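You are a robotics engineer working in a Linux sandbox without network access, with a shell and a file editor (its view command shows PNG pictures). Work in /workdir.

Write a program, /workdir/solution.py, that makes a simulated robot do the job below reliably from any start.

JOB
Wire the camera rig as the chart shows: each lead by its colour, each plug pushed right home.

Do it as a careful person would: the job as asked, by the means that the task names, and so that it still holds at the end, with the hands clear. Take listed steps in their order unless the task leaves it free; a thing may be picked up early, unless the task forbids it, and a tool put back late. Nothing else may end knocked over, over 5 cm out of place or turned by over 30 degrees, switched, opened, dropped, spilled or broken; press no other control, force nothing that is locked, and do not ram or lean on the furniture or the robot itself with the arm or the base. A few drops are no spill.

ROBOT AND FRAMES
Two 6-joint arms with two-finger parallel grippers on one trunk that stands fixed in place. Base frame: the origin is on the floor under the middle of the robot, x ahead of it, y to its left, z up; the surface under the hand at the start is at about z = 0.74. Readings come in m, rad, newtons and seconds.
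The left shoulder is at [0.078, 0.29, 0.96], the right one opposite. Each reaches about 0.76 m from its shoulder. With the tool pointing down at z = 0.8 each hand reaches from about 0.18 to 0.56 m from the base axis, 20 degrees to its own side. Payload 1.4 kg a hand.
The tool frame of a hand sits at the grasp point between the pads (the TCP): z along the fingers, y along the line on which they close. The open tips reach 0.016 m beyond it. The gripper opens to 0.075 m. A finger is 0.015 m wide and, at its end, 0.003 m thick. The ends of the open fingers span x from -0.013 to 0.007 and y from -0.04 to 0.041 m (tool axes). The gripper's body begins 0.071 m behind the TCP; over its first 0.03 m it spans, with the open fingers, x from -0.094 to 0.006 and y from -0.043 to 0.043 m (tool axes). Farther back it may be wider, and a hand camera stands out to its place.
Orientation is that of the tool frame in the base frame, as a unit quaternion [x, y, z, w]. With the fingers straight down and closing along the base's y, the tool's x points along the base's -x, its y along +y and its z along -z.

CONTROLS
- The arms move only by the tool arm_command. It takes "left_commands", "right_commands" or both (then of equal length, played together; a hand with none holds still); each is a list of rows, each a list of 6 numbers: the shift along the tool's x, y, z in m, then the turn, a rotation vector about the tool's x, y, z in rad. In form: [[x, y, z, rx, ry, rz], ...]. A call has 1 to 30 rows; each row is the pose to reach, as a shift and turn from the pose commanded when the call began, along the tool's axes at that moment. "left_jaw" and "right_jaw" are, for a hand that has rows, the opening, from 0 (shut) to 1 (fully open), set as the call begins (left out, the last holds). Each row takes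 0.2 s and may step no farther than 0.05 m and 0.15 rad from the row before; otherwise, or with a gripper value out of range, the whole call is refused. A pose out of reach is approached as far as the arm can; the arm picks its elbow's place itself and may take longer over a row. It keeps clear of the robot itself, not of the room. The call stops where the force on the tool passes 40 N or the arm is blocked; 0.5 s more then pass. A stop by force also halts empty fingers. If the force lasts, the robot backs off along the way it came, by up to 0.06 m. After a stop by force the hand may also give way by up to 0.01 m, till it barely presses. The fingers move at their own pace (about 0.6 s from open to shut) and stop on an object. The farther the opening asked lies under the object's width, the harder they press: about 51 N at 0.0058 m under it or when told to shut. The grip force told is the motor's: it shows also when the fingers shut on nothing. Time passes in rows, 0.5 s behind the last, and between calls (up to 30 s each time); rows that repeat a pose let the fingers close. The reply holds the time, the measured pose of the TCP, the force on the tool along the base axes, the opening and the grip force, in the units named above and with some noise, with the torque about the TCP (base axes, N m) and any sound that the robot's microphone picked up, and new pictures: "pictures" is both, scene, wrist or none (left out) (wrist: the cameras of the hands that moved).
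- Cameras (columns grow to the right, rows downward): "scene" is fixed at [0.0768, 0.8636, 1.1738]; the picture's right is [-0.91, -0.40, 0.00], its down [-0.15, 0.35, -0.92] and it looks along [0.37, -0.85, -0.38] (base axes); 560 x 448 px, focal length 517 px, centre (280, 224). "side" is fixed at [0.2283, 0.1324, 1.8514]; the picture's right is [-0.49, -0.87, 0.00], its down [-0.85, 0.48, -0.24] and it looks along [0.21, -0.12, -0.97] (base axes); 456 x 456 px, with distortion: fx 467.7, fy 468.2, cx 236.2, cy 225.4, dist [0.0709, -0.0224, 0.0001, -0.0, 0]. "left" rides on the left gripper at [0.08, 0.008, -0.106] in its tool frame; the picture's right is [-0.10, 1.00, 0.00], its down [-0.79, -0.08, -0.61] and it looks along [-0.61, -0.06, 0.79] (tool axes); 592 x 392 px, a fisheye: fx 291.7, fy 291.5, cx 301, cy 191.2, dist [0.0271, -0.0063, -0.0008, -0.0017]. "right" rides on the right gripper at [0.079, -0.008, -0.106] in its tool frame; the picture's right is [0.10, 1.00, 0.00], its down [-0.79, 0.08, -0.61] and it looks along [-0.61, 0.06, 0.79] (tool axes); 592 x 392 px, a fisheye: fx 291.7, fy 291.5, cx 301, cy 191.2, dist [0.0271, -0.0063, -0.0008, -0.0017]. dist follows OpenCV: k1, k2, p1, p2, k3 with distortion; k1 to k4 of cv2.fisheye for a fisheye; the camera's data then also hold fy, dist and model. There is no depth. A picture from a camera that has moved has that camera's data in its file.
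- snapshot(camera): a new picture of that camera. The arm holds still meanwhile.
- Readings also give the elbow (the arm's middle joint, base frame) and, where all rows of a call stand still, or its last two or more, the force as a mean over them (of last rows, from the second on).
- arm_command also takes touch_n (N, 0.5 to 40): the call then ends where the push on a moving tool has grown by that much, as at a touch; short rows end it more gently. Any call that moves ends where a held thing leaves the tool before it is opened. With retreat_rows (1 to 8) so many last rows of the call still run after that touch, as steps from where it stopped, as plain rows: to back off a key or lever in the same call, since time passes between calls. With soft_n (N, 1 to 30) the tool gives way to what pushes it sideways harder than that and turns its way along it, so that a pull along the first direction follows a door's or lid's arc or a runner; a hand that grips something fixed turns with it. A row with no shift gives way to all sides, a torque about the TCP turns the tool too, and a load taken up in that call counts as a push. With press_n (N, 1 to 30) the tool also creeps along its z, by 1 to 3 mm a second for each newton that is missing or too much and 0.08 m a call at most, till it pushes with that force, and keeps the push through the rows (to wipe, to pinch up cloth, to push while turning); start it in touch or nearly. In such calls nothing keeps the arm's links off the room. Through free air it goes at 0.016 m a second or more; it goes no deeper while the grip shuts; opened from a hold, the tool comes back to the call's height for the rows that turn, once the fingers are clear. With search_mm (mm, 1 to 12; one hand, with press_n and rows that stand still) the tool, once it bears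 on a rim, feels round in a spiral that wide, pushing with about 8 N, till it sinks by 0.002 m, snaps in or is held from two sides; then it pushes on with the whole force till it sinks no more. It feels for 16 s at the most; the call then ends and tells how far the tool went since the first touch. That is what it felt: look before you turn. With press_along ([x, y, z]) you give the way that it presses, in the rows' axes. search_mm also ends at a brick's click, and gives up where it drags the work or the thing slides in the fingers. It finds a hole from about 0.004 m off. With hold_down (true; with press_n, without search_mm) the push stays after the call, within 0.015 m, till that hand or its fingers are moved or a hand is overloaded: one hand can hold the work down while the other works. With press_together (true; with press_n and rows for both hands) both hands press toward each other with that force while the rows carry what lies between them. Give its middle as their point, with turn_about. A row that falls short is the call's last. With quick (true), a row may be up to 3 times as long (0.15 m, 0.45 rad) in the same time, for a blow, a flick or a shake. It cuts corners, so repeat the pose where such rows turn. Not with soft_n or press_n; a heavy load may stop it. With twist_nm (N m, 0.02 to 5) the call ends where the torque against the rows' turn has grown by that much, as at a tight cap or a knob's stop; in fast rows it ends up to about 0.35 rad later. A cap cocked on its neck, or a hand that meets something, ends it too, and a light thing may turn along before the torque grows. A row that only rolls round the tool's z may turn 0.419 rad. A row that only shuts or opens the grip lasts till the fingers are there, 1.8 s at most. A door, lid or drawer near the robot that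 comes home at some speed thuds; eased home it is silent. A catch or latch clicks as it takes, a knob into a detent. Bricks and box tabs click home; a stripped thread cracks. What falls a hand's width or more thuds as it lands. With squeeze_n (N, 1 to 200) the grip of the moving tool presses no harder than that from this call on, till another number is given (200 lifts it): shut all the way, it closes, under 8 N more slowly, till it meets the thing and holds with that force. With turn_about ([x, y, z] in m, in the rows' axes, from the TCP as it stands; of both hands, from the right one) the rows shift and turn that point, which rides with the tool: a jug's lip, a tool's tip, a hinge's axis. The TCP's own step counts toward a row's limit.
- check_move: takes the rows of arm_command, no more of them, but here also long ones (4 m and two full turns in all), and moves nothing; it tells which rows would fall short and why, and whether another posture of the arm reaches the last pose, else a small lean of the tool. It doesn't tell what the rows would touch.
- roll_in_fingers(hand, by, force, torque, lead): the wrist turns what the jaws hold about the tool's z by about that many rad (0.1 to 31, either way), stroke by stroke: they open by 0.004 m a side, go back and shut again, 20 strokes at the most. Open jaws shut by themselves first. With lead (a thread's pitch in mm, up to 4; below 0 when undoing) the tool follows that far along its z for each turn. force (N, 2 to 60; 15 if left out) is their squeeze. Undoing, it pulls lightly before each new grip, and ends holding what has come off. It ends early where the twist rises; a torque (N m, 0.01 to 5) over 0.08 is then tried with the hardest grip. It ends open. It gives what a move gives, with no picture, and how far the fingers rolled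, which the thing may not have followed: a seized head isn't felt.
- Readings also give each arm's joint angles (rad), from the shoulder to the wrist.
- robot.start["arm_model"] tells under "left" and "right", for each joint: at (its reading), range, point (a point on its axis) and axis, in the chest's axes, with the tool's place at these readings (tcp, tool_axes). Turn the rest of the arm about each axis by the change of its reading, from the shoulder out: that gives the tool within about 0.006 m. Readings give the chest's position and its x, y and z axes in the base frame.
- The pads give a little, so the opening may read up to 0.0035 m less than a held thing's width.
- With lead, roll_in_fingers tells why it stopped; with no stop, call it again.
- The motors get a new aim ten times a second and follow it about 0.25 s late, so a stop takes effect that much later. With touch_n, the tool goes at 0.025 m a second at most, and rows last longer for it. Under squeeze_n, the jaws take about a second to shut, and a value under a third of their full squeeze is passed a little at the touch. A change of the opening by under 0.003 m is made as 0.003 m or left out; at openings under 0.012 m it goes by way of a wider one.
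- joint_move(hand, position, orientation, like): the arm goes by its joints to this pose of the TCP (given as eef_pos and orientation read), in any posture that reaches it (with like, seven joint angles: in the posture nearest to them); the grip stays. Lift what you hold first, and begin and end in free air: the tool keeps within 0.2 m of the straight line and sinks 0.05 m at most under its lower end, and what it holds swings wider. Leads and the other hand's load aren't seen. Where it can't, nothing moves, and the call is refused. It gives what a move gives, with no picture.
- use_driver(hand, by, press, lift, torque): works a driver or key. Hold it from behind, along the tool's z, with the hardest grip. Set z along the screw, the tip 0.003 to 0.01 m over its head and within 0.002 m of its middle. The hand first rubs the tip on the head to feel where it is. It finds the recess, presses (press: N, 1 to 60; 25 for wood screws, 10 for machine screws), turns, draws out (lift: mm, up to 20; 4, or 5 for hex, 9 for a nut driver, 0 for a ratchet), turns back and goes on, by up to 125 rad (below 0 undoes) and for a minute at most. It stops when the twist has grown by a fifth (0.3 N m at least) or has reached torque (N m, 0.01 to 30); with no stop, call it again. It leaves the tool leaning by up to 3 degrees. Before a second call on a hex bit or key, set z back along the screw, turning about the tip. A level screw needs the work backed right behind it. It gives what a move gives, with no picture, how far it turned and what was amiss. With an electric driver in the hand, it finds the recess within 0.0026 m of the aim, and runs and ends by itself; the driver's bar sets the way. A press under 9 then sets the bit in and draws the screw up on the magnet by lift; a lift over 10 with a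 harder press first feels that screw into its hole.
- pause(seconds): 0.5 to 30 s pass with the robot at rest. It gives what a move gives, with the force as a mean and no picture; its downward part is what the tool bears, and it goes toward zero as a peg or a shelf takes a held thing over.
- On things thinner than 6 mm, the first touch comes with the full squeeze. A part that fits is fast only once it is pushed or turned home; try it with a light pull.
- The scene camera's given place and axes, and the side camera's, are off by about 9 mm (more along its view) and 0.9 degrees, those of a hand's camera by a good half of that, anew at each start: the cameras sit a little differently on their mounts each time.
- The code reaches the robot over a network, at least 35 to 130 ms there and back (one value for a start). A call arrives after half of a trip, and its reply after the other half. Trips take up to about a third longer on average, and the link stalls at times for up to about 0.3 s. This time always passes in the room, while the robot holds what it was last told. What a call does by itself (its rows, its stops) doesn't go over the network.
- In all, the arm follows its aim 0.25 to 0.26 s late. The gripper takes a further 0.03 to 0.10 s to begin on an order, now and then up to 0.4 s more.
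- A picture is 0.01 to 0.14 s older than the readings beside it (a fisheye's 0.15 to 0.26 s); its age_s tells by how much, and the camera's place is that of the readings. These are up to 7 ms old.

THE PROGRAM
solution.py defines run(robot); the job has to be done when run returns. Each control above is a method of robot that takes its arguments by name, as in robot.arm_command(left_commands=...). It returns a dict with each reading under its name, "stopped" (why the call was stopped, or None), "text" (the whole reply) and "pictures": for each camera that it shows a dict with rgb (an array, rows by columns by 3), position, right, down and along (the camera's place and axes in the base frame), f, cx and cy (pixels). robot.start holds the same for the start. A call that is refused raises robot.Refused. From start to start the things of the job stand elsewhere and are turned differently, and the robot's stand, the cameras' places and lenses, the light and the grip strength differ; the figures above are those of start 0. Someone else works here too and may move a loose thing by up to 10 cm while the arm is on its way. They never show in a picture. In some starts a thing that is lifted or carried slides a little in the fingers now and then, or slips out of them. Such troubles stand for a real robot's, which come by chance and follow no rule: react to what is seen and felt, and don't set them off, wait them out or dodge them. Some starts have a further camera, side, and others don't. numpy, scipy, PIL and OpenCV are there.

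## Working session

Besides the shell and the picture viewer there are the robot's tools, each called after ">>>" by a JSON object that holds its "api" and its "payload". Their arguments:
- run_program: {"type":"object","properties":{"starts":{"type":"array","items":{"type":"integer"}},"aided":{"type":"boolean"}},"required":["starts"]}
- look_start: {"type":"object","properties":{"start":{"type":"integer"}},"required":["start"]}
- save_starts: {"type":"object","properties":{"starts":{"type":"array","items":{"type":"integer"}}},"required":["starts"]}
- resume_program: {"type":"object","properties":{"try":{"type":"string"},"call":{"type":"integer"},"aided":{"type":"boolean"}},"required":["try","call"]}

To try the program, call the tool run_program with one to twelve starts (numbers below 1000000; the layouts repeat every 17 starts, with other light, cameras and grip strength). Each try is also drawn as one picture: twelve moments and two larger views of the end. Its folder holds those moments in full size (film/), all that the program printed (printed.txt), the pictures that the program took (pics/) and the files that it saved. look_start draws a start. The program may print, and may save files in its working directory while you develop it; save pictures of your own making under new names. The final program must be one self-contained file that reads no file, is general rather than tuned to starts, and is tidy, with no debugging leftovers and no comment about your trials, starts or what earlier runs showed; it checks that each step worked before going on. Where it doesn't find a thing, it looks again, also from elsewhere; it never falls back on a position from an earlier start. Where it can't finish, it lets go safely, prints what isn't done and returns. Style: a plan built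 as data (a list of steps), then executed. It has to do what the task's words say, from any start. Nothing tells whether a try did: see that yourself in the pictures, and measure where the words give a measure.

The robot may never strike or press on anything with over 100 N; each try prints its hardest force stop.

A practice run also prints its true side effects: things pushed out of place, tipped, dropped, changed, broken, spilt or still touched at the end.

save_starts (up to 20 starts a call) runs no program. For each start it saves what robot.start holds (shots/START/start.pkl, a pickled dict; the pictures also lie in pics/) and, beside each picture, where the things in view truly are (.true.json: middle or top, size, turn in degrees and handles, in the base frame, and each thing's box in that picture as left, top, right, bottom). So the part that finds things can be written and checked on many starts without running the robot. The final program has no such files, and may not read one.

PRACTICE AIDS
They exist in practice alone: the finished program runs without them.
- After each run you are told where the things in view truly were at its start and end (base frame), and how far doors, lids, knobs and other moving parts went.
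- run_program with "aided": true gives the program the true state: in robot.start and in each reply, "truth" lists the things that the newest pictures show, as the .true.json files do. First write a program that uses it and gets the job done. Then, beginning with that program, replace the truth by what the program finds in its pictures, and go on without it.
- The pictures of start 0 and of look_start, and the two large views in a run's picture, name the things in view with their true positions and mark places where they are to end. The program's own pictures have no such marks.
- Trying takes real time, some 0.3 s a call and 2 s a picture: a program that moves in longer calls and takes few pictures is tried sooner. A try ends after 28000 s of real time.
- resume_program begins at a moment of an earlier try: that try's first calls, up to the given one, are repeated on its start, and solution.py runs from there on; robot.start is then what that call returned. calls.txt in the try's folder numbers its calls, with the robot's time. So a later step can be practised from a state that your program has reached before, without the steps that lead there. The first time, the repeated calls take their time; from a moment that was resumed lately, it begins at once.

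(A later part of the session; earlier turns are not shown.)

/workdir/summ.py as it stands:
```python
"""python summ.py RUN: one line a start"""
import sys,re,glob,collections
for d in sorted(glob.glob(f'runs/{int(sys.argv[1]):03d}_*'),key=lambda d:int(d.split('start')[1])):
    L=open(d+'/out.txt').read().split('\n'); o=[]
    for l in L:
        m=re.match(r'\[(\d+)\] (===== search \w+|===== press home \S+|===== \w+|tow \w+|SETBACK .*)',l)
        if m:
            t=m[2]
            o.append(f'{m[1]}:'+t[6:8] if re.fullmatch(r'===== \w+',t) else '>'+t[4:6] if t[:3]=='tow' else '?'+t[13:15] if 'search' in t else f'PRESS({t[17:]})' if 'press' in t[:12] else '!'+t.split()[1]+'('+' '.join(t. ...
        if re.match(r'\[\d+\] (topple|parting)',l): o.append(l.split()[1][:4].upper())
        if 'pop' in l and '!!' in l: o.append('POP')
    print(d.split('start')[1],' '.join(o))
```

>>> {"api": "run_program", "payload": {"starts": [142,159,176,193,140,157,162,179,147,164,137,146]}}

```text
start 142: the program ran to its end; ended at 1214 s after 493 calls; force stops 0; side effects: none; picture: runs/041_start142/film.png
truly, at the start (base frame, m): white lead middle [0.382, 0.366, 0.743]; white plug middle [0.503, 0.366, 0.747], turned -102.0 degrees; white plug middle [0.492, 0.317, 0.747], turned -102.0 degrees; red lead middle [0.363, 0.26, 0.743]; red plug middle [0.482, 0.25, 0.746], turned -107.0 degrees; red plug middle [0.467, 0.202, 0.746], turned -107.0 degrees; green lead middle [0.337, 0.05, 0.743]; green plug middle [0.431, 0.123, 0.746], turned -66.0 degrees; green plug middle [0.452, 0.078, 0.746], turned -65.0 degrees; yellow lead middle [0.279, 0.023, 0.746]; yellow plug middle [0.397, 0.013, 0.747], turned -106.0 degrees; yellow plug middle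 [0.385, -0.042, 0.746], turned -114.0 degrees; purple lead middle [0.382, -0.143, 0.747]; purple plug middle [0.472, -0.075, 0.747], turned 133.0 degrees; purple plug middle [0.497, -0.112, 0.746], turned 102.0 degrees; black lead middle [0.392, -0.214, 0.744]
truly, at the end (base frame, m): white lead middle [0.398, 0.324, 0.753]; white plug middle [0.502, 0.366, 0.747], turned -96.0 degrees; white plug middle [0.525, 0.295, 0.782], turned -90.0 degrees; red lead middle [0.411, 0.183, 0.764]; red plug middle [0.523, 0.245, 0.782], turned -90.0 degrees; red plug middle [0.523, 0.121, 0.781], turned -91.0 degrees; green lead middle [0.395, 0.091, 0.751]; green plug middle [0.52, 0.188, 0.778], turned -73.0 degrees; green plug middle [0.46, 0.032, 0.747], turned -105.0 degrees; yellow lead middle [0.424, -0.003, 0.759]; yellow plug middle [0.525, 0.078, 0.78], turned -89.0 degrees; yellow plug middle [0.525, -0.098, 0.781], turned -90.0 degrees; purple lead middle [0.424, -0.101, 0.767]; purple plug middle [0.525, -0.026, 0.781], turned 91.0 degrees; purple plug middle [0.525, -0.143, 0.781], turned 90.0 degrees; black lead middle [0.42, -0.189, 0.762]
493 calls 4 setbacks; Not plugged in: CAMERA B/DATA, NETWORK/LAN

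start 159: the program ran to its end; ended at 1063 s after 427 calls; force stops 0; side effects: none; picture: runs/041_start159/film.png
truly, at the start (base frame, m): white lead middle [0.382, 0.366, 0.743]; white plug middle [0.503, 0.366, 0.747], turned -102.0 degrees; white plug middle [0.492, 0.317, 0.747], turned -102.0 degrees; red lead middle [0.363, 0.26, 0.743]; red plug middle [0.482, 0.25, 0.746], turned -107.0 degrees; red plug middle [0.467, 0.202, 0.746], turned -107.0 degrees; green lead middle [0.337, 0.05, 0.743]; green plug middle [0.431, 0.123, 0.746], turned -66.0 degrees; green plug middle [0.452, 0.078, 0.746], turned -65.0 degrees; yellow lead middle [0.279, 0.023, 0.746]; yellow plug middle [0.397, 0.013, 0.747], turned -106.0 degrees; yellow plug middle [0.385, -0.042, 0.746], turned -114.0 degrees; purple lead middle [0.382, -0.143, 0.747]; purple plug middle [0.472, -0.075, 0.747], turned 133.0 degrees; purple plug middle [0.497, -0.112, 0.746], turned 102.0 degrees; black lead middle [0.392, -0.214, 0.744]
truly, at the end (base frame, m): white lead middle [0.41, 0.341, 0.762]; white plug middle [0.525, 0.385, 0.781], turned -90.0 degrees; white plug middle [0.525, 0.295, 0.781], turned -90.0 degrees; red lead middle [0.411, 0.182, 0.762]; red plug middle [0.523, 0.245, 0.781], turned -90.0 degrees; red plug middle [0.523, 0.121, 0.781], turned -90.0 degrees; green lead middle [0.417, 0.102, 0.762]; green plug middle [0.523, 0.195, 0.781], turned -90.0 degrees; green plug middle [0.523, 0.016, 0.781], turned -90.0 degrees; yellow lead middle [0.417, -0.007, 0.76]; yellow plug middle [0.525, 0.079, 0.78], turned -90.0 degrees; yellow plug middle [0.525, -0.098, 0.781], turned -91.0 degrees; purple lead middle [0.424, -0.102, 0.767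]; purple plug middle [0.525, -0.027, 0.781], turned 91.0 degrees; purple plug middle [0.525, -0.143, 0.781], turned 90.0 degrees; black lead middle [0.42, -0.19, 0.761]
427 calls 0 setbacks; All plugs are in.

start 176: the program ran to its end; ended at 938 s after 380 calls; force stops 0; side effects: none; picture: runs/041_start176/film.png
truly, at the start (base frame, m): white lead middle [0.382, 0.366, 0.743]; white plug middle [0.502, 0.366, 0.747], turned -102.0 degrees; white plug middle [0.492, 0.317, 0.747], turned -102.0 degrees; red lead middle [0.363, 0.26, 0.743]; red plug middle [0.482, 0.25, 0.746], turned -107.0 degrees; red plug middle [0.467, 0.202, 0.746], turned -107.0 degrees; green lead middle [0.337, 0.051, 0.743]; green plug middle [0.431, 0.124, 0.746], turned -66.0 degrees; green plug middle [0.452, 0.078, 0.746], turned -65.0 degrees; yellow lead middle [0.279, 0.023, 0.746]; yellow plug middle [0.397, 0.013, 0.747], turned -106.0 degrees; yellow plug middle [0.385, -0.042, 0.746], turned -114.0 degrees; purple lead middle [0.382, -0.143, 0.747]; purple plug middle [0.472, -0.074, 0.747], turned 133.0 degrees; purple plug middle [0.497, -0.111, 0.746], turned 102.0 degrees; black lead middle [0.392, -0.214, 0.744]
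truly, at the end (base frame, m): white lead middle [0.41, 0.339, 0.762]; white plug middle [0.525, 0.385, 0.781], turned -90.0 degrees; white plug middle [0.525, 0.295, 0.781], turned -90.0 degrees; red lead middle [0.411, 0.182, 0.762]; red plug middle [0.523, 0.245, 0.781], turned -90.0 degrees; red plug middle [0.523, 0.121, 0.781], turned -90.0 degrees; green lead middle [0.42, 0.087, 0.763]; green plug middle [0.523, 0.195, 0.781], turned -90.0 degrees; green plug middle [0.523, 0.016, 0.781], turned -90.0 degrees; yellow lead middle [0.424, -0.009, 0.763]; yellow plug middle [0.525, 0.079, 0.781], turned -90.0 degrees; yellow plug middle [0.525, -0.098, 0.781], turned -91.0 degrees; purple lead middle [0.424, -0.102, 0.767]; purple plug middle [0.525, -0.026, 0.781], turned 91.0 degrees; purple plug middle [0.525, -0.143, 0.781], turned 90.0 degrees; black lead middle [0.42, -0.19, 0.761]
380 calls 0 setbacks; All plugs are in.

start 193: the program ran to its end; ended at 900 s after 378 calls; force stops 1, the hardest at 40 N; side effects: none; picture: runs/041_start193/film.png
truly, at the start (base frame, m): white lead middle [0.382, 0.366, 0.743]; white plug middle [0.503, 0.366, 0.747], turned -102.0 degrees; white plug middle [0.492, 0.317, 0.747], turned -102.0 degrees; red lead middle [0.363, 0.26, 0.743]; red plug middle [0.482, 0.25, 0.746], turned -107.0 degrees; red plug middle [0.467, 0.202, 0.746], turned -107.0 degrees; green lead middle [0.337, 0.05, 0.743]; green plug middle [0.431, 0.123, 0.746], turned -66.0 degrees; green plug middle [0.452, 0.078, 0.746], turned -65.0 degrees; yellow lead middle [0.279, 0.023, 0.746]; yellow plug middle [0.397, 0.013, 0.747], turned -106.0 degrees; yellow plug middle [0.385, -0.042, 0.746], turned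 -114.0 degrees; purple lead middle [0.382, -0.143, 0.747]; purple plug middle [0.472, -0.075, 0.747], turned 133.0 degrees; purple plug middle [0.497, -0.112, 0.746], turned 102.0 degrees; black lead middle [0.392, -0.214, 0.744]
truly, at the end (base frame, m): white lead middle [0.41, 0.339, 0.763]; white plug middle [0.525, 0.385, 0.781], turned -90.0 degrees; white plug middle [0.525, 0.295, 0.782], turned -90.0 degrees; red lead middle [0.411, 0.182, 0.763]; red plug middle [0.523, 0.245, 0.781], turned -90.0 degrees; red plug middle [0.523, 0.121, 0.782], turned -90.0 degrees; green lead middle [0.42, 0.087, 0.763]; green plug middle [0.523, 0.195, 0.781], turned -90.0 degrees; green plug middle [0.523, 0.016, 0.781], turned -90.0 degrees; yellow lead middle [0.424, -0.01, 0.763]; yellow plug middle [0.525, 0.079, 0.781], turned -89.0 degrees; yellow plug middle [0.525, -0.098, 0.781], turned -90.0 degrees; purple lead middle [0.424, -0.102, 0.767]; purple plug middle [0.525, -0.026, 0.781], turned 91.0 degrees; purple plug middle [0.525, -0.143, 0.781], turned 90.0 degrees; black lead middle [0.42, -0.191, 0.759]
378 calls 0 setbacks; All plugs are in.

start 140: the program ran to its end; ended at 756 s after 313 calls; force stops 0; side effects: none; picture: runs/041_start140/film.png
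truly, at the start (base frame, m): white lead middle [0.302, 0.376, 0.743]; white plug middle [0.422, 0.372, 0.747], turned -103.0 degrees; white plug middle [0.411, 0.324, 0.747], turned -105.0 degrees; red lead middle [0.355, 0.296, 0.743]; red plug middle [0.472, 0.272, 0.746], turned -115.0 degrees; red plug middle [0.451, 0.226, 0.746], turned -115.0 degrees; green lead middle [0.384, 0.158, 0.743]; green plug middle [0.502, 0.152, 0.746], turned -105.0 degrees; green plug middle [0.49, 0.103, 0.746], turned -105.0 degrees; yellow lead middle [0.377, -0.04, 0.743]; yellow plug middle [0.474, 0.031, 0.746], turned -65.0 degrees; yellow plug middle [0.496, -0.014, 0.746], turned -66.0 degrees; purple lead middle [0.308, -0.126, 0.745]; purple plug middle [0.428, -0.134, 0.746], turned 88.0 degrees; purple plug middle [0.409, -0.176, 0.747], turned 57.0 degrees; black lead middle [0.279, -0.226, 0.743]
truly, at the end (base frame, m): white lead middle [0.41, 0.339, 0.762]; white plug middle [0.525, 0.385, 0.781], turned -90.0 degrees; white plug middle [0.525, 0.295, 0.782], turned -90.0 degrees; red lead middle [0.411, 0.182, 0.762]; red plug middle [0.523, 0.245, 0.781], turned -90.0 degrees; red plug middle [0.523, 0.121, 0.781], turned -90.0 degrees; green lead middle [0.416, 0.105, 0.762]; green plug middle [0.523, 0.195, 0.781], turned -90.0 degrees; green plug middle [0.523, 0.016, 0.781], turned -90.0 degrees; yellow lead middle [0.416, -0.012, 0.763]; yellow plug middle [0.525, 0.079, 0.781], turned -89.0 degrees; yellow plug middle [0.525, -0.098, 0.781], turned -90.0 degrees; purple lead middle [0.422, -0.084, 0.765]; purple plug middle [0.525, -0.026, 0.781], turned 90.0 degrees; purple plug middle [0.525, -0.143, 0.781], turned 90.0 degrees; black lead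 middle [0.409, -0.228, 0.76]
313 calls 0 setbacks; All plugs are in.

start 157: the program ran to its end; ended at 843 s after 343 calls; force stops 0; side effects: none; picture: runs/041_start157/film.png
truly, at the start (base frame, m): white lead middle [0.302, 0.376, 0.743]; white plug middle [0.422, 0.372, 0.747], turned -103.0 degrees; white plug middle [0.411, 0.324, 0.747], turned -105.0 degrees; red lead middle [0.355, 0.296, 0.743]; red plug middle [0.472, 0.271, 0.746], turned -115.0 degrees; red plug middle [0.451, 0.226, 0.746], turned -115.0 degrees; green lead middle [0.384, 0.157, 0.743]; green plug middle [0.503, 0.152, 0.746], turned -105.0 degrees; green plug middle [0.49, 0.103, 0.746], turned -105.0 degrees; yellow lead middle [0.377, -0.041, 0.743]; yellow plug middle [0.474, 0.031, 0.746], turned -65.0 degrees; yellow plug middle [0.496, -0.014, 0.746], turned -66.0 degrees; purple lead middle [0.308, -0.127, 0.745]; purple plug middle [0.428, -0.135, 0.746], turned 88.0 degrees; purple plug middle [0.409, -0.177, 0.747], turned 57.0 degrees; black lead middle [0.279, -0.226, 0.743]
truly, at the end (base frame, m): white lead middle [0.41, 0.339, 0.762]; white plug middle [0.525, 0.385, 0.781], turned -90.0 degrees; white plug middle [0.525, 0.295, 0.781], turned -90.0 degrees; red lead middle [0.411, 0.182, 0.762]; red plug middle [0.523, 0.245, 0.781], turned -90.0 degrees; red plug middle [0.523, 0.121, 0.781], turned -90.0 degrees; green lead middle [0.416, 0.104, 0.761]; green plug middle [0.523, 0.195, 0.781], turned -90.0 degrees; green plug middle [0.523, 0.016, 0.781], turned -90.0 degrees; yellow lead middle [0.416, -0.012, 0.763]; yellow plug middle [0.525, 0.079, 0.781], turned -90.0 degrees; yellow plug middle [0.525, -0.098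, 0.781], turned -90.0 degrees; purple lead middle [0.423, -0.083, 0.765]; purple plug middle [0.525, -0.026, 0.781], turned 90.0 degrees; purple plug middle [0.525, -0.143, 0.781], turned 89.0 degrees; black lead middle [0.409, -0.228, 0.761]
343 calls 0 setbacks; All plugs are in.

start 162: the program ran to its end; ended at 614 s after 258 calls; force stops 0; side effects: none; picture: runs/041_start162/film.png
truly, at the start (base frame, m): white lead middle [0.37, 0.228, 0.744]; white plug middle [0.472, 0.293, 0.747], turned -71.0 degrees; white plug middle [0.489, 0.246, 0.747], turned -70.0 degrees; red lead middle [0.387, 0.188, 0.743]; red plug middle [0.509, 0.192, 0.746], turned -103.0 degrees; red plug middle [0.493, 0.142, 0.746], turned -97.0 degrees; green lead middle [0.332, 0.078, 0.743]; green plug middle [0.449, 0.053, 0.746], turned -114.0 degrees; green plug middle [0.429, 0.008, 0.746], turned -114.0 degrees; yellow lead middle [0.285, -0.032, 0.743]; yellow plug middle [0.404, -0.053, 0.746], turned -112.0 degrees; yellow plug middle [0.386, -0.099, 0.746], turned -112.0 degrees; purple lead middle [0.371, -0.128, 0.743]; purple plug middle [0.491, -0.143, 0.746], turned -110.0 degrees; purple plug middle [0.474, -0.19, 0.746], turned -110.0 degrees; black lead middle [0.371, -0.327, 0.743]
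truly, at the end (base frame, m): white lead middle [0.419, 0.206, 0.764]; white plug middle [0.525, 0.285, 0.781], turned -90.0 degrees; white plug middle [0.525, 0.195, 0.782], turned -90.0 degrees; red lead middle [0.413, 0.097, 0.763]; red plug middle [0.523, 0.145, 0.781], turned -90.0 degrees; red plug middle [0.523, 0.021, 0.781], turned -90.0 degrees; green lead middle [0.416, 0.005, 0.762]; green plug middle [0.523, 0.095, 0.781], turned -90.0 degrees; green plug middle [0.523, -0.084, 0.781], turned -90.0 degrees; yellow lead middle [0.416, -0.111, 0.762]; yellow plug middle [0.525, -0.021, 0.781], turned -90.0 degrees; yellow plug middle [0.525, -0.198, 0.781], turned -90.0 degrees; purple lead middle [0.411, -0.187, 0.762]; purple plug middle [0.525, -0.126, 0.781], turned -90.0 degrees; purple plug middle [0.525, -0.243, 0.781], turned -90.0 degrees; black lead middle [0.409, -0.329, 0.761]
258 calls 0 setbacks; All plugs are in.

start 179: the program ran to its end; ended at 607 s after 255 calls; force stops 0; side effects: none; picture: runs/041_start179/film.png
truly, at the start (base frame, m): white lead middle [0.37, 0.228, 0.744]; white plug middle [0.472, 0.293, 0.747], turned -71.0 degrees; white plug middle [0.489, 0.246, 0.747], turned -70.0 degrees; red lead middle [0.387, 0.188, 0.743]; red plug middle [0.509, 0.192, 0.746], turned -103.0 degrees; red plug middle [0.493, 0.142, 0.746], turned -97.0 degrees; green lead middle [0.332, 0.078, 0.743]; green plug middle [0.449, 0.053, 0.746], turned -114.0 degrees; green plug middle [0.429, 0.008, 0.746], turned -114.0 degrees; yellow lead middle [0.285, -0.032, 0.743]; yellow plug middle [0.404, -0.053, 0.746], turned -112.0 degrees; yellow plug middle [0.386, -0.099, 0.746], turned -112.0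 degrees; purple lead middle [0.371, -0.128, 0.743]; purple plug middle [0.491, -0.143, 0.746], turned -110.0 degrees; purple plug middle [0.474, -0.19, 0.746], turned -110.0 degrees; black lead middle [0.371, -0.327, 0.743]
truly, at the end (base frame, m): white lead middle [0.419, 0.206, 0.763]; white plug middle [0.525, 0.285, 0.782], turned -90.0 degrees; white plug middle [0.525, 0.194, 0.78], turned -89.0 degrees; red lead middle [0.413, 0.098, 0.763]; red plug middle [0.523, 0.145, 0.781], turned -90.0 degrees; red plug middle [0.523, 0.021, 0.781], turned -90.0 degrees; green lead middle [0.416, 0.005, 0.761]; green plug middle [0.523, 0.095, 0.78], turned -90.0 degrees; green plug middle [0.523, -0.084, 0.781], turned -90.0 degrees; yellow lead middle [0.416, -0.11, 0.762]; yellow plug middle [0.525, -0.021, 0.781], turned -90.0 degrees; yellow plug middle [0.525, -0.198, 0.781], turned -90.0 degrees; purple lead middle [0.411, -0.187, 0.761]; purple plug middle [0.525, -0.126, 0.781], turned -90.0 degrees; purple plug middle [0.525, -0.243, 0.781], turned -90.0 degrees; black lead middle [0.409, -0.329, 0.76]
255 calls 0 setbacks; All plugs are in.

start 147: the program ran to its end; ended at 1014 s after 426 calls; force stops 0; side effects: none; picture: runs/041_start147/film.png
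truly, at the start (base frame, m): white lead middle [0.32, 0.342, 0.744]; white plug middle [0.438, 0.364, 0.747], turned -91.0 degrees; white plug middle [0.438, 0.32, 0.747], turned -89.0 degrees; red lead middle [0.35, 0.287, 0.744]; red plug middle [0.467, 0.268, 0.746], turned -109.0 degrees; red plug middle [0.45, 0.222, 0.746], turned -111.0 degrees; green lead middle [0.353, 0.099, 0.743]; green plug middle [0.458, 0.155, 0.746], turned -74.0 degrees; green plug middle [0.471, 0.106, 0.746], turned -74.0 degrees; yellow lead middle [0.342, 0.013, 0.743]; yellow plug middle [0.462, 0.022, 0.746], turned -98.0 degrees; yellow plug middle [0.456, -0.028, 0.746], turned -98.0 degrees; purple lead middle [0.358, -0.085, 0.743]; purple plug middle [0.476, -0.115, 0.746], turned -116.0 degrees; purple plug middle [0.454, -0.16, 0.746], turned -116.0 degrees; black lead middle [0.362, -0.274, 0.743]
truly, at the end (base frame, m): white lead middle [0.41, 0.339, 0.763]; white plug middle [0.525, 0.385, 0.782], turned -90.0 degrees; white plug middle [0.525, 0.295, 0.782], turned -90.0 degrees; red lead middle [0.411, 0.183, 0.764]; red plug middle [0.523, 0.245, 0.782], turned -90.0 degrees; red plug middle [0.523, 0.121, 0.781], turned -90.0 degrees; green lead middle [0.416, 0.104, 0.763]; green plug middle [0.523, 0.195, 0.781], turned -90.0 degrees; green plug middle [0.523, 0.016, 0.781], turned -90.0 degrees; yellow lead middle [0.431, -0.012, 0.765]; yellow plug middle [0.525, -0.098, 0.781], turned -90.0 degrees; yellow plug middle [0.525, 0.078, 0.781], turned -89.0 degrees; purple lead middle [0.412, -0.073, 0.762]; purple plug middle [0.525, -0.026, 0.781], turned -90.0 degrees; purple plug middle [0.525, -0.143, 0.781], turned -90.0 degrees; black lead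 middle [0.409, -0.229, 0.762]
426 calls 2 setbacks; All plugs are in.

start 164: the program ran to its end; ended at 1038 s after 430 calls; force stops 1, the hardest at 40 N; side effects: none; picture: runs/041_start164/film.png
truly, at the start (base frame, m): white lead middle [0.32, 0.342, 0.744]; white plug middle [0.438, 0.364, 0.747], turned -91.0 degrees; white plug middle [0.438, 0.32, 0.747], turned -89.0 degrees; red lead middle [0.35, 0.287, 0.744]; red plug middle [0.467, 0.268, 0.746], turned -109.0 degrees; red plug middle [0.45, 0.222, 0.746], turned -111.0 degrees; green lead middle [0.353, 0.099, 0.743]; green plug middle [0.458, 0.155, 0.746], turned -74.0 degrees; green plug middle [0.471, 0.106, 0.746], turned -74.0 degrees; yellow lead middle [0.342, 0.013, 0.743]; yellow plug middle [0.462, 0.022, 0.746], turned -98.0 degrees; yellow plug middle [0.456, -0.028, 0.746], turned -98.0 degrees; purple lead middle [0.358, -0.085, 0.743]; purple plug middle [0.476, -0.115, 0.746], turned -116.0 degrees; purple plug middle [0.454, -0.16, 0.746], turned -116.0 degrees; black lead middle [0.362, -0.274, 0.743]
truly, at the end (base frame, m): white lead middle [0.41, 0.339, 0.763]; white plug middle [0.525, 0.385, 0.782], turned -90.0 degrees; white plug middle [0.525, 0.295, 0.782], turned -91.0 degrees; red lead middle [0.411, 0.181, 0.762]; red plug middle [0.523, 0.245, 0.781], turned -90.0 degrees; red plug middle [0.523, 0.121, 0.781], turned -90.0 degrees; green lead middle [0.416, 0.105, 0.763]; green plug middle [0.523, 0.195, 0.781], turned -90.0 degrees; green plug middle [0.523, 0.016, 0.781], turned -90.0 degrees; yellow lead middle [0.431, -0.012, 0.764]; yellow plug middle [0.525, -0.098, 0.781], turned -91.0 degrees; yellow plug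 middle [0.525, 0.078, 0.781], turned -90.0 degrees; purple lead middle [0.412, -0.072, 0.762]; purple plug middle [0.525, -0.026, 0.781], turned -90.0 degrees; purple plug middle [0.525, -0.143, 0.781], turned -90.0 degrees; black lead middle [0.409, -0.228, 0.762]
430 calls 3 setbacks; All plugs are in.

start 137: the program ran to its end; ended at 1349 s after 488 calls; force stops 0; side effects: none; picture: runs/041_start137/film.png
truly, at the start (base frame, m): white lead middle [0.356, 0.372, 0.743]; white plug middle [0.468, 0.418, 0.747], turned -79.0 degrees; white plug middle [0.477, 0.369, 0.747], turned -79.0 degrees; red lead middle [0.296, 0.201, 0.743]; red plug middle [0.409, 0.24, 0.746], turned -83.0 degrees; red plug middle [0.415, 0.19, 0.746], turned -83.0 degrees; green lead middle [0.4, 0.06, 0.743]; green plug middle [0.485, 0.144, 0.746], turned -58.0 degrees; green plug middle [0.512, 0.101, 0.746], turned -58.0 degrees; yellow lead middle [0.381, 0.009, 0.746]; yellow plug middle [0.501, 0.019, 0.746], turned -98.0 degrees; yellow plug middle [0.494, -0.031, 0.746], turned -98.0 degrees; purple lead middle [0.248, -0.063, 0.743]; purple plug middle [0.354, -0.005, 0.746], turned -73.0 degrees; purple plug middle [0.369, -0.052, 0.746], turned -73.0 degrees; black lead middle [0.398, -0.204, 0.743]
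truly, at the end (base frame, m): white lead middle [0.41, 0.339, 0.763]; white plug middle [0.525, 0.385, 0.782], turned -90.0 degrees; white plug middle [0.525, 0.295, 0.782], turned -90.0 degrees; red lead middle [0.411, 0.183, 0.763]; red plug middle [0.523, 0.245, 0.782], turned -90.0 degrees; red plug middle [0.523, 0.121, 0.781], turned -90.0 degrees; green lead middle [0.384, 0.014, 0.754]; green plug middle [0.523, 0.016, 0.781], turned -90.0 degrees; green plug middle [0.438, -0.076, 0.749], turned -147.0 degrees; yellow lead middle [0.416, -0.011, 0.762]; yellow plug middle [0.525, 0.079, 0.781], turned -89.0 degrees; yellow plug middle [0.525, -0.098, 0.781], turned -90.0 degrees; purple lead middle [0.411, -0.076, 0.762]; purple plug middle [0.525, -0.026, 0.781], turned -90.0 degrees; purple plug middle [0.524, -0.143, 0.781], turned -91.0 degrees; black lead middle [0.409, -0.228, 0.762]
488 calls 2 setbacks; Not plugged in: RECORDER/CAM B

start 146: the program ran to its end; ended at 830 s after 340 calls; force stops 0; side effects: none; picture: runs/041_start146/film.png
truly, at the start (base frame, m): white lead middle [0.374, 0.473, 0.743]; white plug middle [0.494, 0.456, 0.747], turned -110.0 degrees; white plug middle [0.476, 0.409, 0.747], turned -110.0 degrees; red lead middle [0.402, 0.252, 0.744]; red plug middle [0.489, 0.333, 0.746], turned -59.0 degrees; red plug middle [0.515, 0.29, 0.746], turned -59.0 degrees; green lead middle [0.358, 0.193, 0.743]; green plug middle [0.474, 0.198, 0.746], turned -98.0 degrees; green plug middle [0.47, 0.151, 0.746], turned -100.0 degrees; yellow lead middle [0.367, 0.117, 0.743]; yellow plug middle [0.486, 0.095, 0.746], turned -113.0 degrees; yellow plug middle [0.467, 0.048, 0.746], turned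 -113.0 degrees; purple lead middle [0.262, -0.146, 0.743]; purple plug middle [0.372, -0.095, 0.746], turned -77.0 degrees; purple plug middle [0.383, -0.144, 0.746], turned -77.0 degrees; black lead middle [0.366, -0.226, 0.743]
truly, at the end (base frame, m): white lead middle [0.41, 0.339, 0.761]; white plug middle [0.525, 0.385, 0.781], turned -90.0 degrees; white plug middle [0.525, 0.295, 0.781], turned -90.0 degrees; red lead middle [0.414, 0.164, 0.764]; red plug middle [0.523, 0.245, 0.781], turned -90.0 degrees; red plug middle [0.523, 0.121, 0.78], turned -90.0 degrees; green lead middle [0.423, 0.098, 0.762]; green plug middle [0.523, 0.195, 0.781], turned -90.0 degrees; green plug middle [0.523, 0.016, 0.78], turned -91.0 degrees; yellow lead middle [0.416, -0.01, 0.761]; yellow plug middle [0.525, 0.079, 0.781], turned -89.0 degrees; yellow plug middle [0.525, -0.098, 0.781], turned -90.0 degrees; purple lead middle [0.411, -0.086, 0.762]; purple plug middle [0.525, -0.026, 0.781], turned -90.0 degrees; purple plug middle [0.525, -0.143, 0.781], turned -90.0 degrees; black lead middle [0.41, -0.217, 0.758]
340 calls 1 setbacks; All plugs are in.
```

```bash
cd /workdir && ls && wc -l lib.py job.py && python summ.py 41 | tail -60
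```

```text
__pycache__
an1.py
an10.py
an11.py
an12.py
an13.py
an14.py
an2.py
an3.py
an4.py
an5.py
an6.py
an7.py
an8.py
an9.py
build.py
col2.py
collect.py
data
dev.py
ds.py
e1.py
e2.py
e3.py
ed.py
endview.py
ev.sh
exp1.py
job.py
jt.py
lib.py
mont.py
nv.py
old
pics
plot.py
pulltest.py
pv.py
raw.py
rp.py
runs
sec.py
shots
solution.py
start0
summ.py
t1.py
t10.py
t11.py
t12.py
t13.py
t14.py
t15.py
t16.py
t17.py
t18.py
t19.py
t2.py
t20.py
t21.py
t22.py
t23.py
t24.py
t25.py
t26.py
t27.py
t3.py
t30.py
t31.py
t32.py
t4.py
t40.py
t41.py
t42.py
t43.py
t44.py
t45.py
t46.py
t47.py
t48.py
t49.py
t5.py
t50.py
t6.py
t7.py
t8.py
t9.py
v
   964 lib.py
   935 job.py
  1899 total
137 20:or 37:or >or 48:or 62:bl 76:bl >bl 87:bl 102:pu >ye 114:pu >ye 126:pu 146:pu >ye 159:pu >pu 172:pu >ye 185:pu >pu 200:pu >ye 213:pu 230:ye >gr 241:ye >gr 252:ye 272:ye ?gr 311:gr >re 323:gr >gr 334:gr 348:gr >gr 360:gr >gr TOPP 373:gr >gr 385:gr >gr PART PART !pick(the hand) 392:gr >gr PART 405:gr >gr PART !pick(the hand) 411:gr >gr PART 423:re 439:re 455:wh 472:wh
140 20:or 34:or 48:bl >pu 59:bl >pu 70:bl 84:bl 98:pu >ye 111:pu >ye 122:pu 136:pu 151:ye >gr 162:ye 178:ye 196:gr >re 208:gr 222:gr >gr 233:gr 247:re 261:re 275:wh 293:wh
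142 20:or 55:or 69:bl >bl 80:bl 94:bl 108:pu >ye 119:pu 149:pu 165:ye >gr 176:ye >gr 187:ye 203:ye >gr 216:ye >ye 227:ye >gr ?ye 244:ye >ye 256:ye 270:gr >re 281:gr >re 292:gr 309:gr >gr !pick(plug alone) ?gr 320:gr >gr 331:gr >gr PART PART 344:gr >gr PART 357:gr >gr PART 368:gr PART !carry(the fingers) 380:gr >re 392:re !carry(the fingers) 404:re 418:re !pick(the hand) 426:re >re 437:re PRESS(RECORDER/CAM) 467:wh >wh 478:wh
146 20:or >bl 31:or 45:or 60:bl 74:bl >pu 85:bl >pu 96:bl >pu 107:bl >pu 118:bl >bl 129:bl >pu 140:bl 157:pu !insert(the fingers) 170:pu 186:pu 203:ye 220:ye 235:gr 249:gr 263:re >re 274:re 291:re 305:wh 320:wh
147 20:or >bl 31:or >or 42:or 56:or >or 67:or 90:bl >bl 101:bl >pu 112:bl 129:bl !pick(the hand) 139:bl >bl 150:bl !pick(the plug) 160:bl >bl 171:bl 186:pu >ye 199:pu >ye 210:pu 225:pu >ye 238:pu 253:ye >ye 266:ye 286:ye 300:gr >re 311:gr >gr 322:gr 336:gr 350:re 364:re >wh 375:re 389:wh 404:wh
157 20:or 34:or 51:bl >pu 62:bl 76:bl 90:pu >ye 103:pu >ye 114:pu 129:pu >pu 140:pu >pu 152:pu >pu 164:pu 184:ye >gr 195:ye 211:ye 228:gr >re 240:gr 254:gr 268:re 282:re 308:wh 323:wh
159 20:or 37:or 51:bl >bl 62:bl 76:bl 90:pu >ye 101:pu 116:pu 131:ye >gr 142:ye >gr 153:ye 173:ye >gr 186:ye >gr 197:ye >ye 208:ye >ye 219:ye >gr 230:ye >ye 241:ye >gr 252:ye >ye 263:ye >gr 275:ye >ye 286:ye 300:gr >re 311:gr >re 322:gr 336:gr >gr PART 347:gr 361:re 375:re 392:wh 407:wh
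162 19:or 33:or 47:bl 64:bl 78:pu 92:pu 107:ye 124:ye 140:gr 156:gr 170:re 184:re >wh 195:re >re 206:re 223:wh 238:wh
164 20:or >bl 31:or >or 42:or 56:or 70:bl >bl 81:bl >pu 92:bl 109:bl !pick(the plug) 119:bl >bl 130:bl !pick(the plug) 140:bl >bl 151:bl !pick(the plug) 161:bl >bl 172:bl 187:pu >ye 200:pu >ye 211:pu 229:pu >ye 242:pu 258:ye 276:ye 294:gr >re 305:gr >gr 316:gr 330:gr 344:re 358:re >wh 369:re >re 380:re 394:wh 410:wh
176 20:or 37:or 52:bl >bl 63:bl 80:bl 94:pu >ye 105:pu 120:pu 137:ye >gr 149:ye >gr 160:ye 180:ye >gr 193:ye >ye 204:ye >gr 215:ye >ye 226:ye >gr 237:ye >ye 248:ye 266:gr >re 277:gr >re 288:gr 303:gr 317:re 331:re 345:wh 360:wh
179 19:or 33:or 47:bl 61:bl 75:pu 89:pu 106:ye 120:ye 136:gr 152:gr 166:re 180:re >wh 192:re >re 203:re 217:wh 235:wh
193 20:or 34:or 48:bl 65:bl >bl PART 77:bl 91:pu >ye 102:pu 119:pu 137:ye >gr 148:ye >gr 159:ye 176:ye >gr 190:ye >ye 201:ye >gr 212:ye >ye 223:ye >gr 234:ye >ye 245:ye 261:gr >re 272:gr >re 283:gr 301:gr 315:re 329:re 343:wh 358:wh
```

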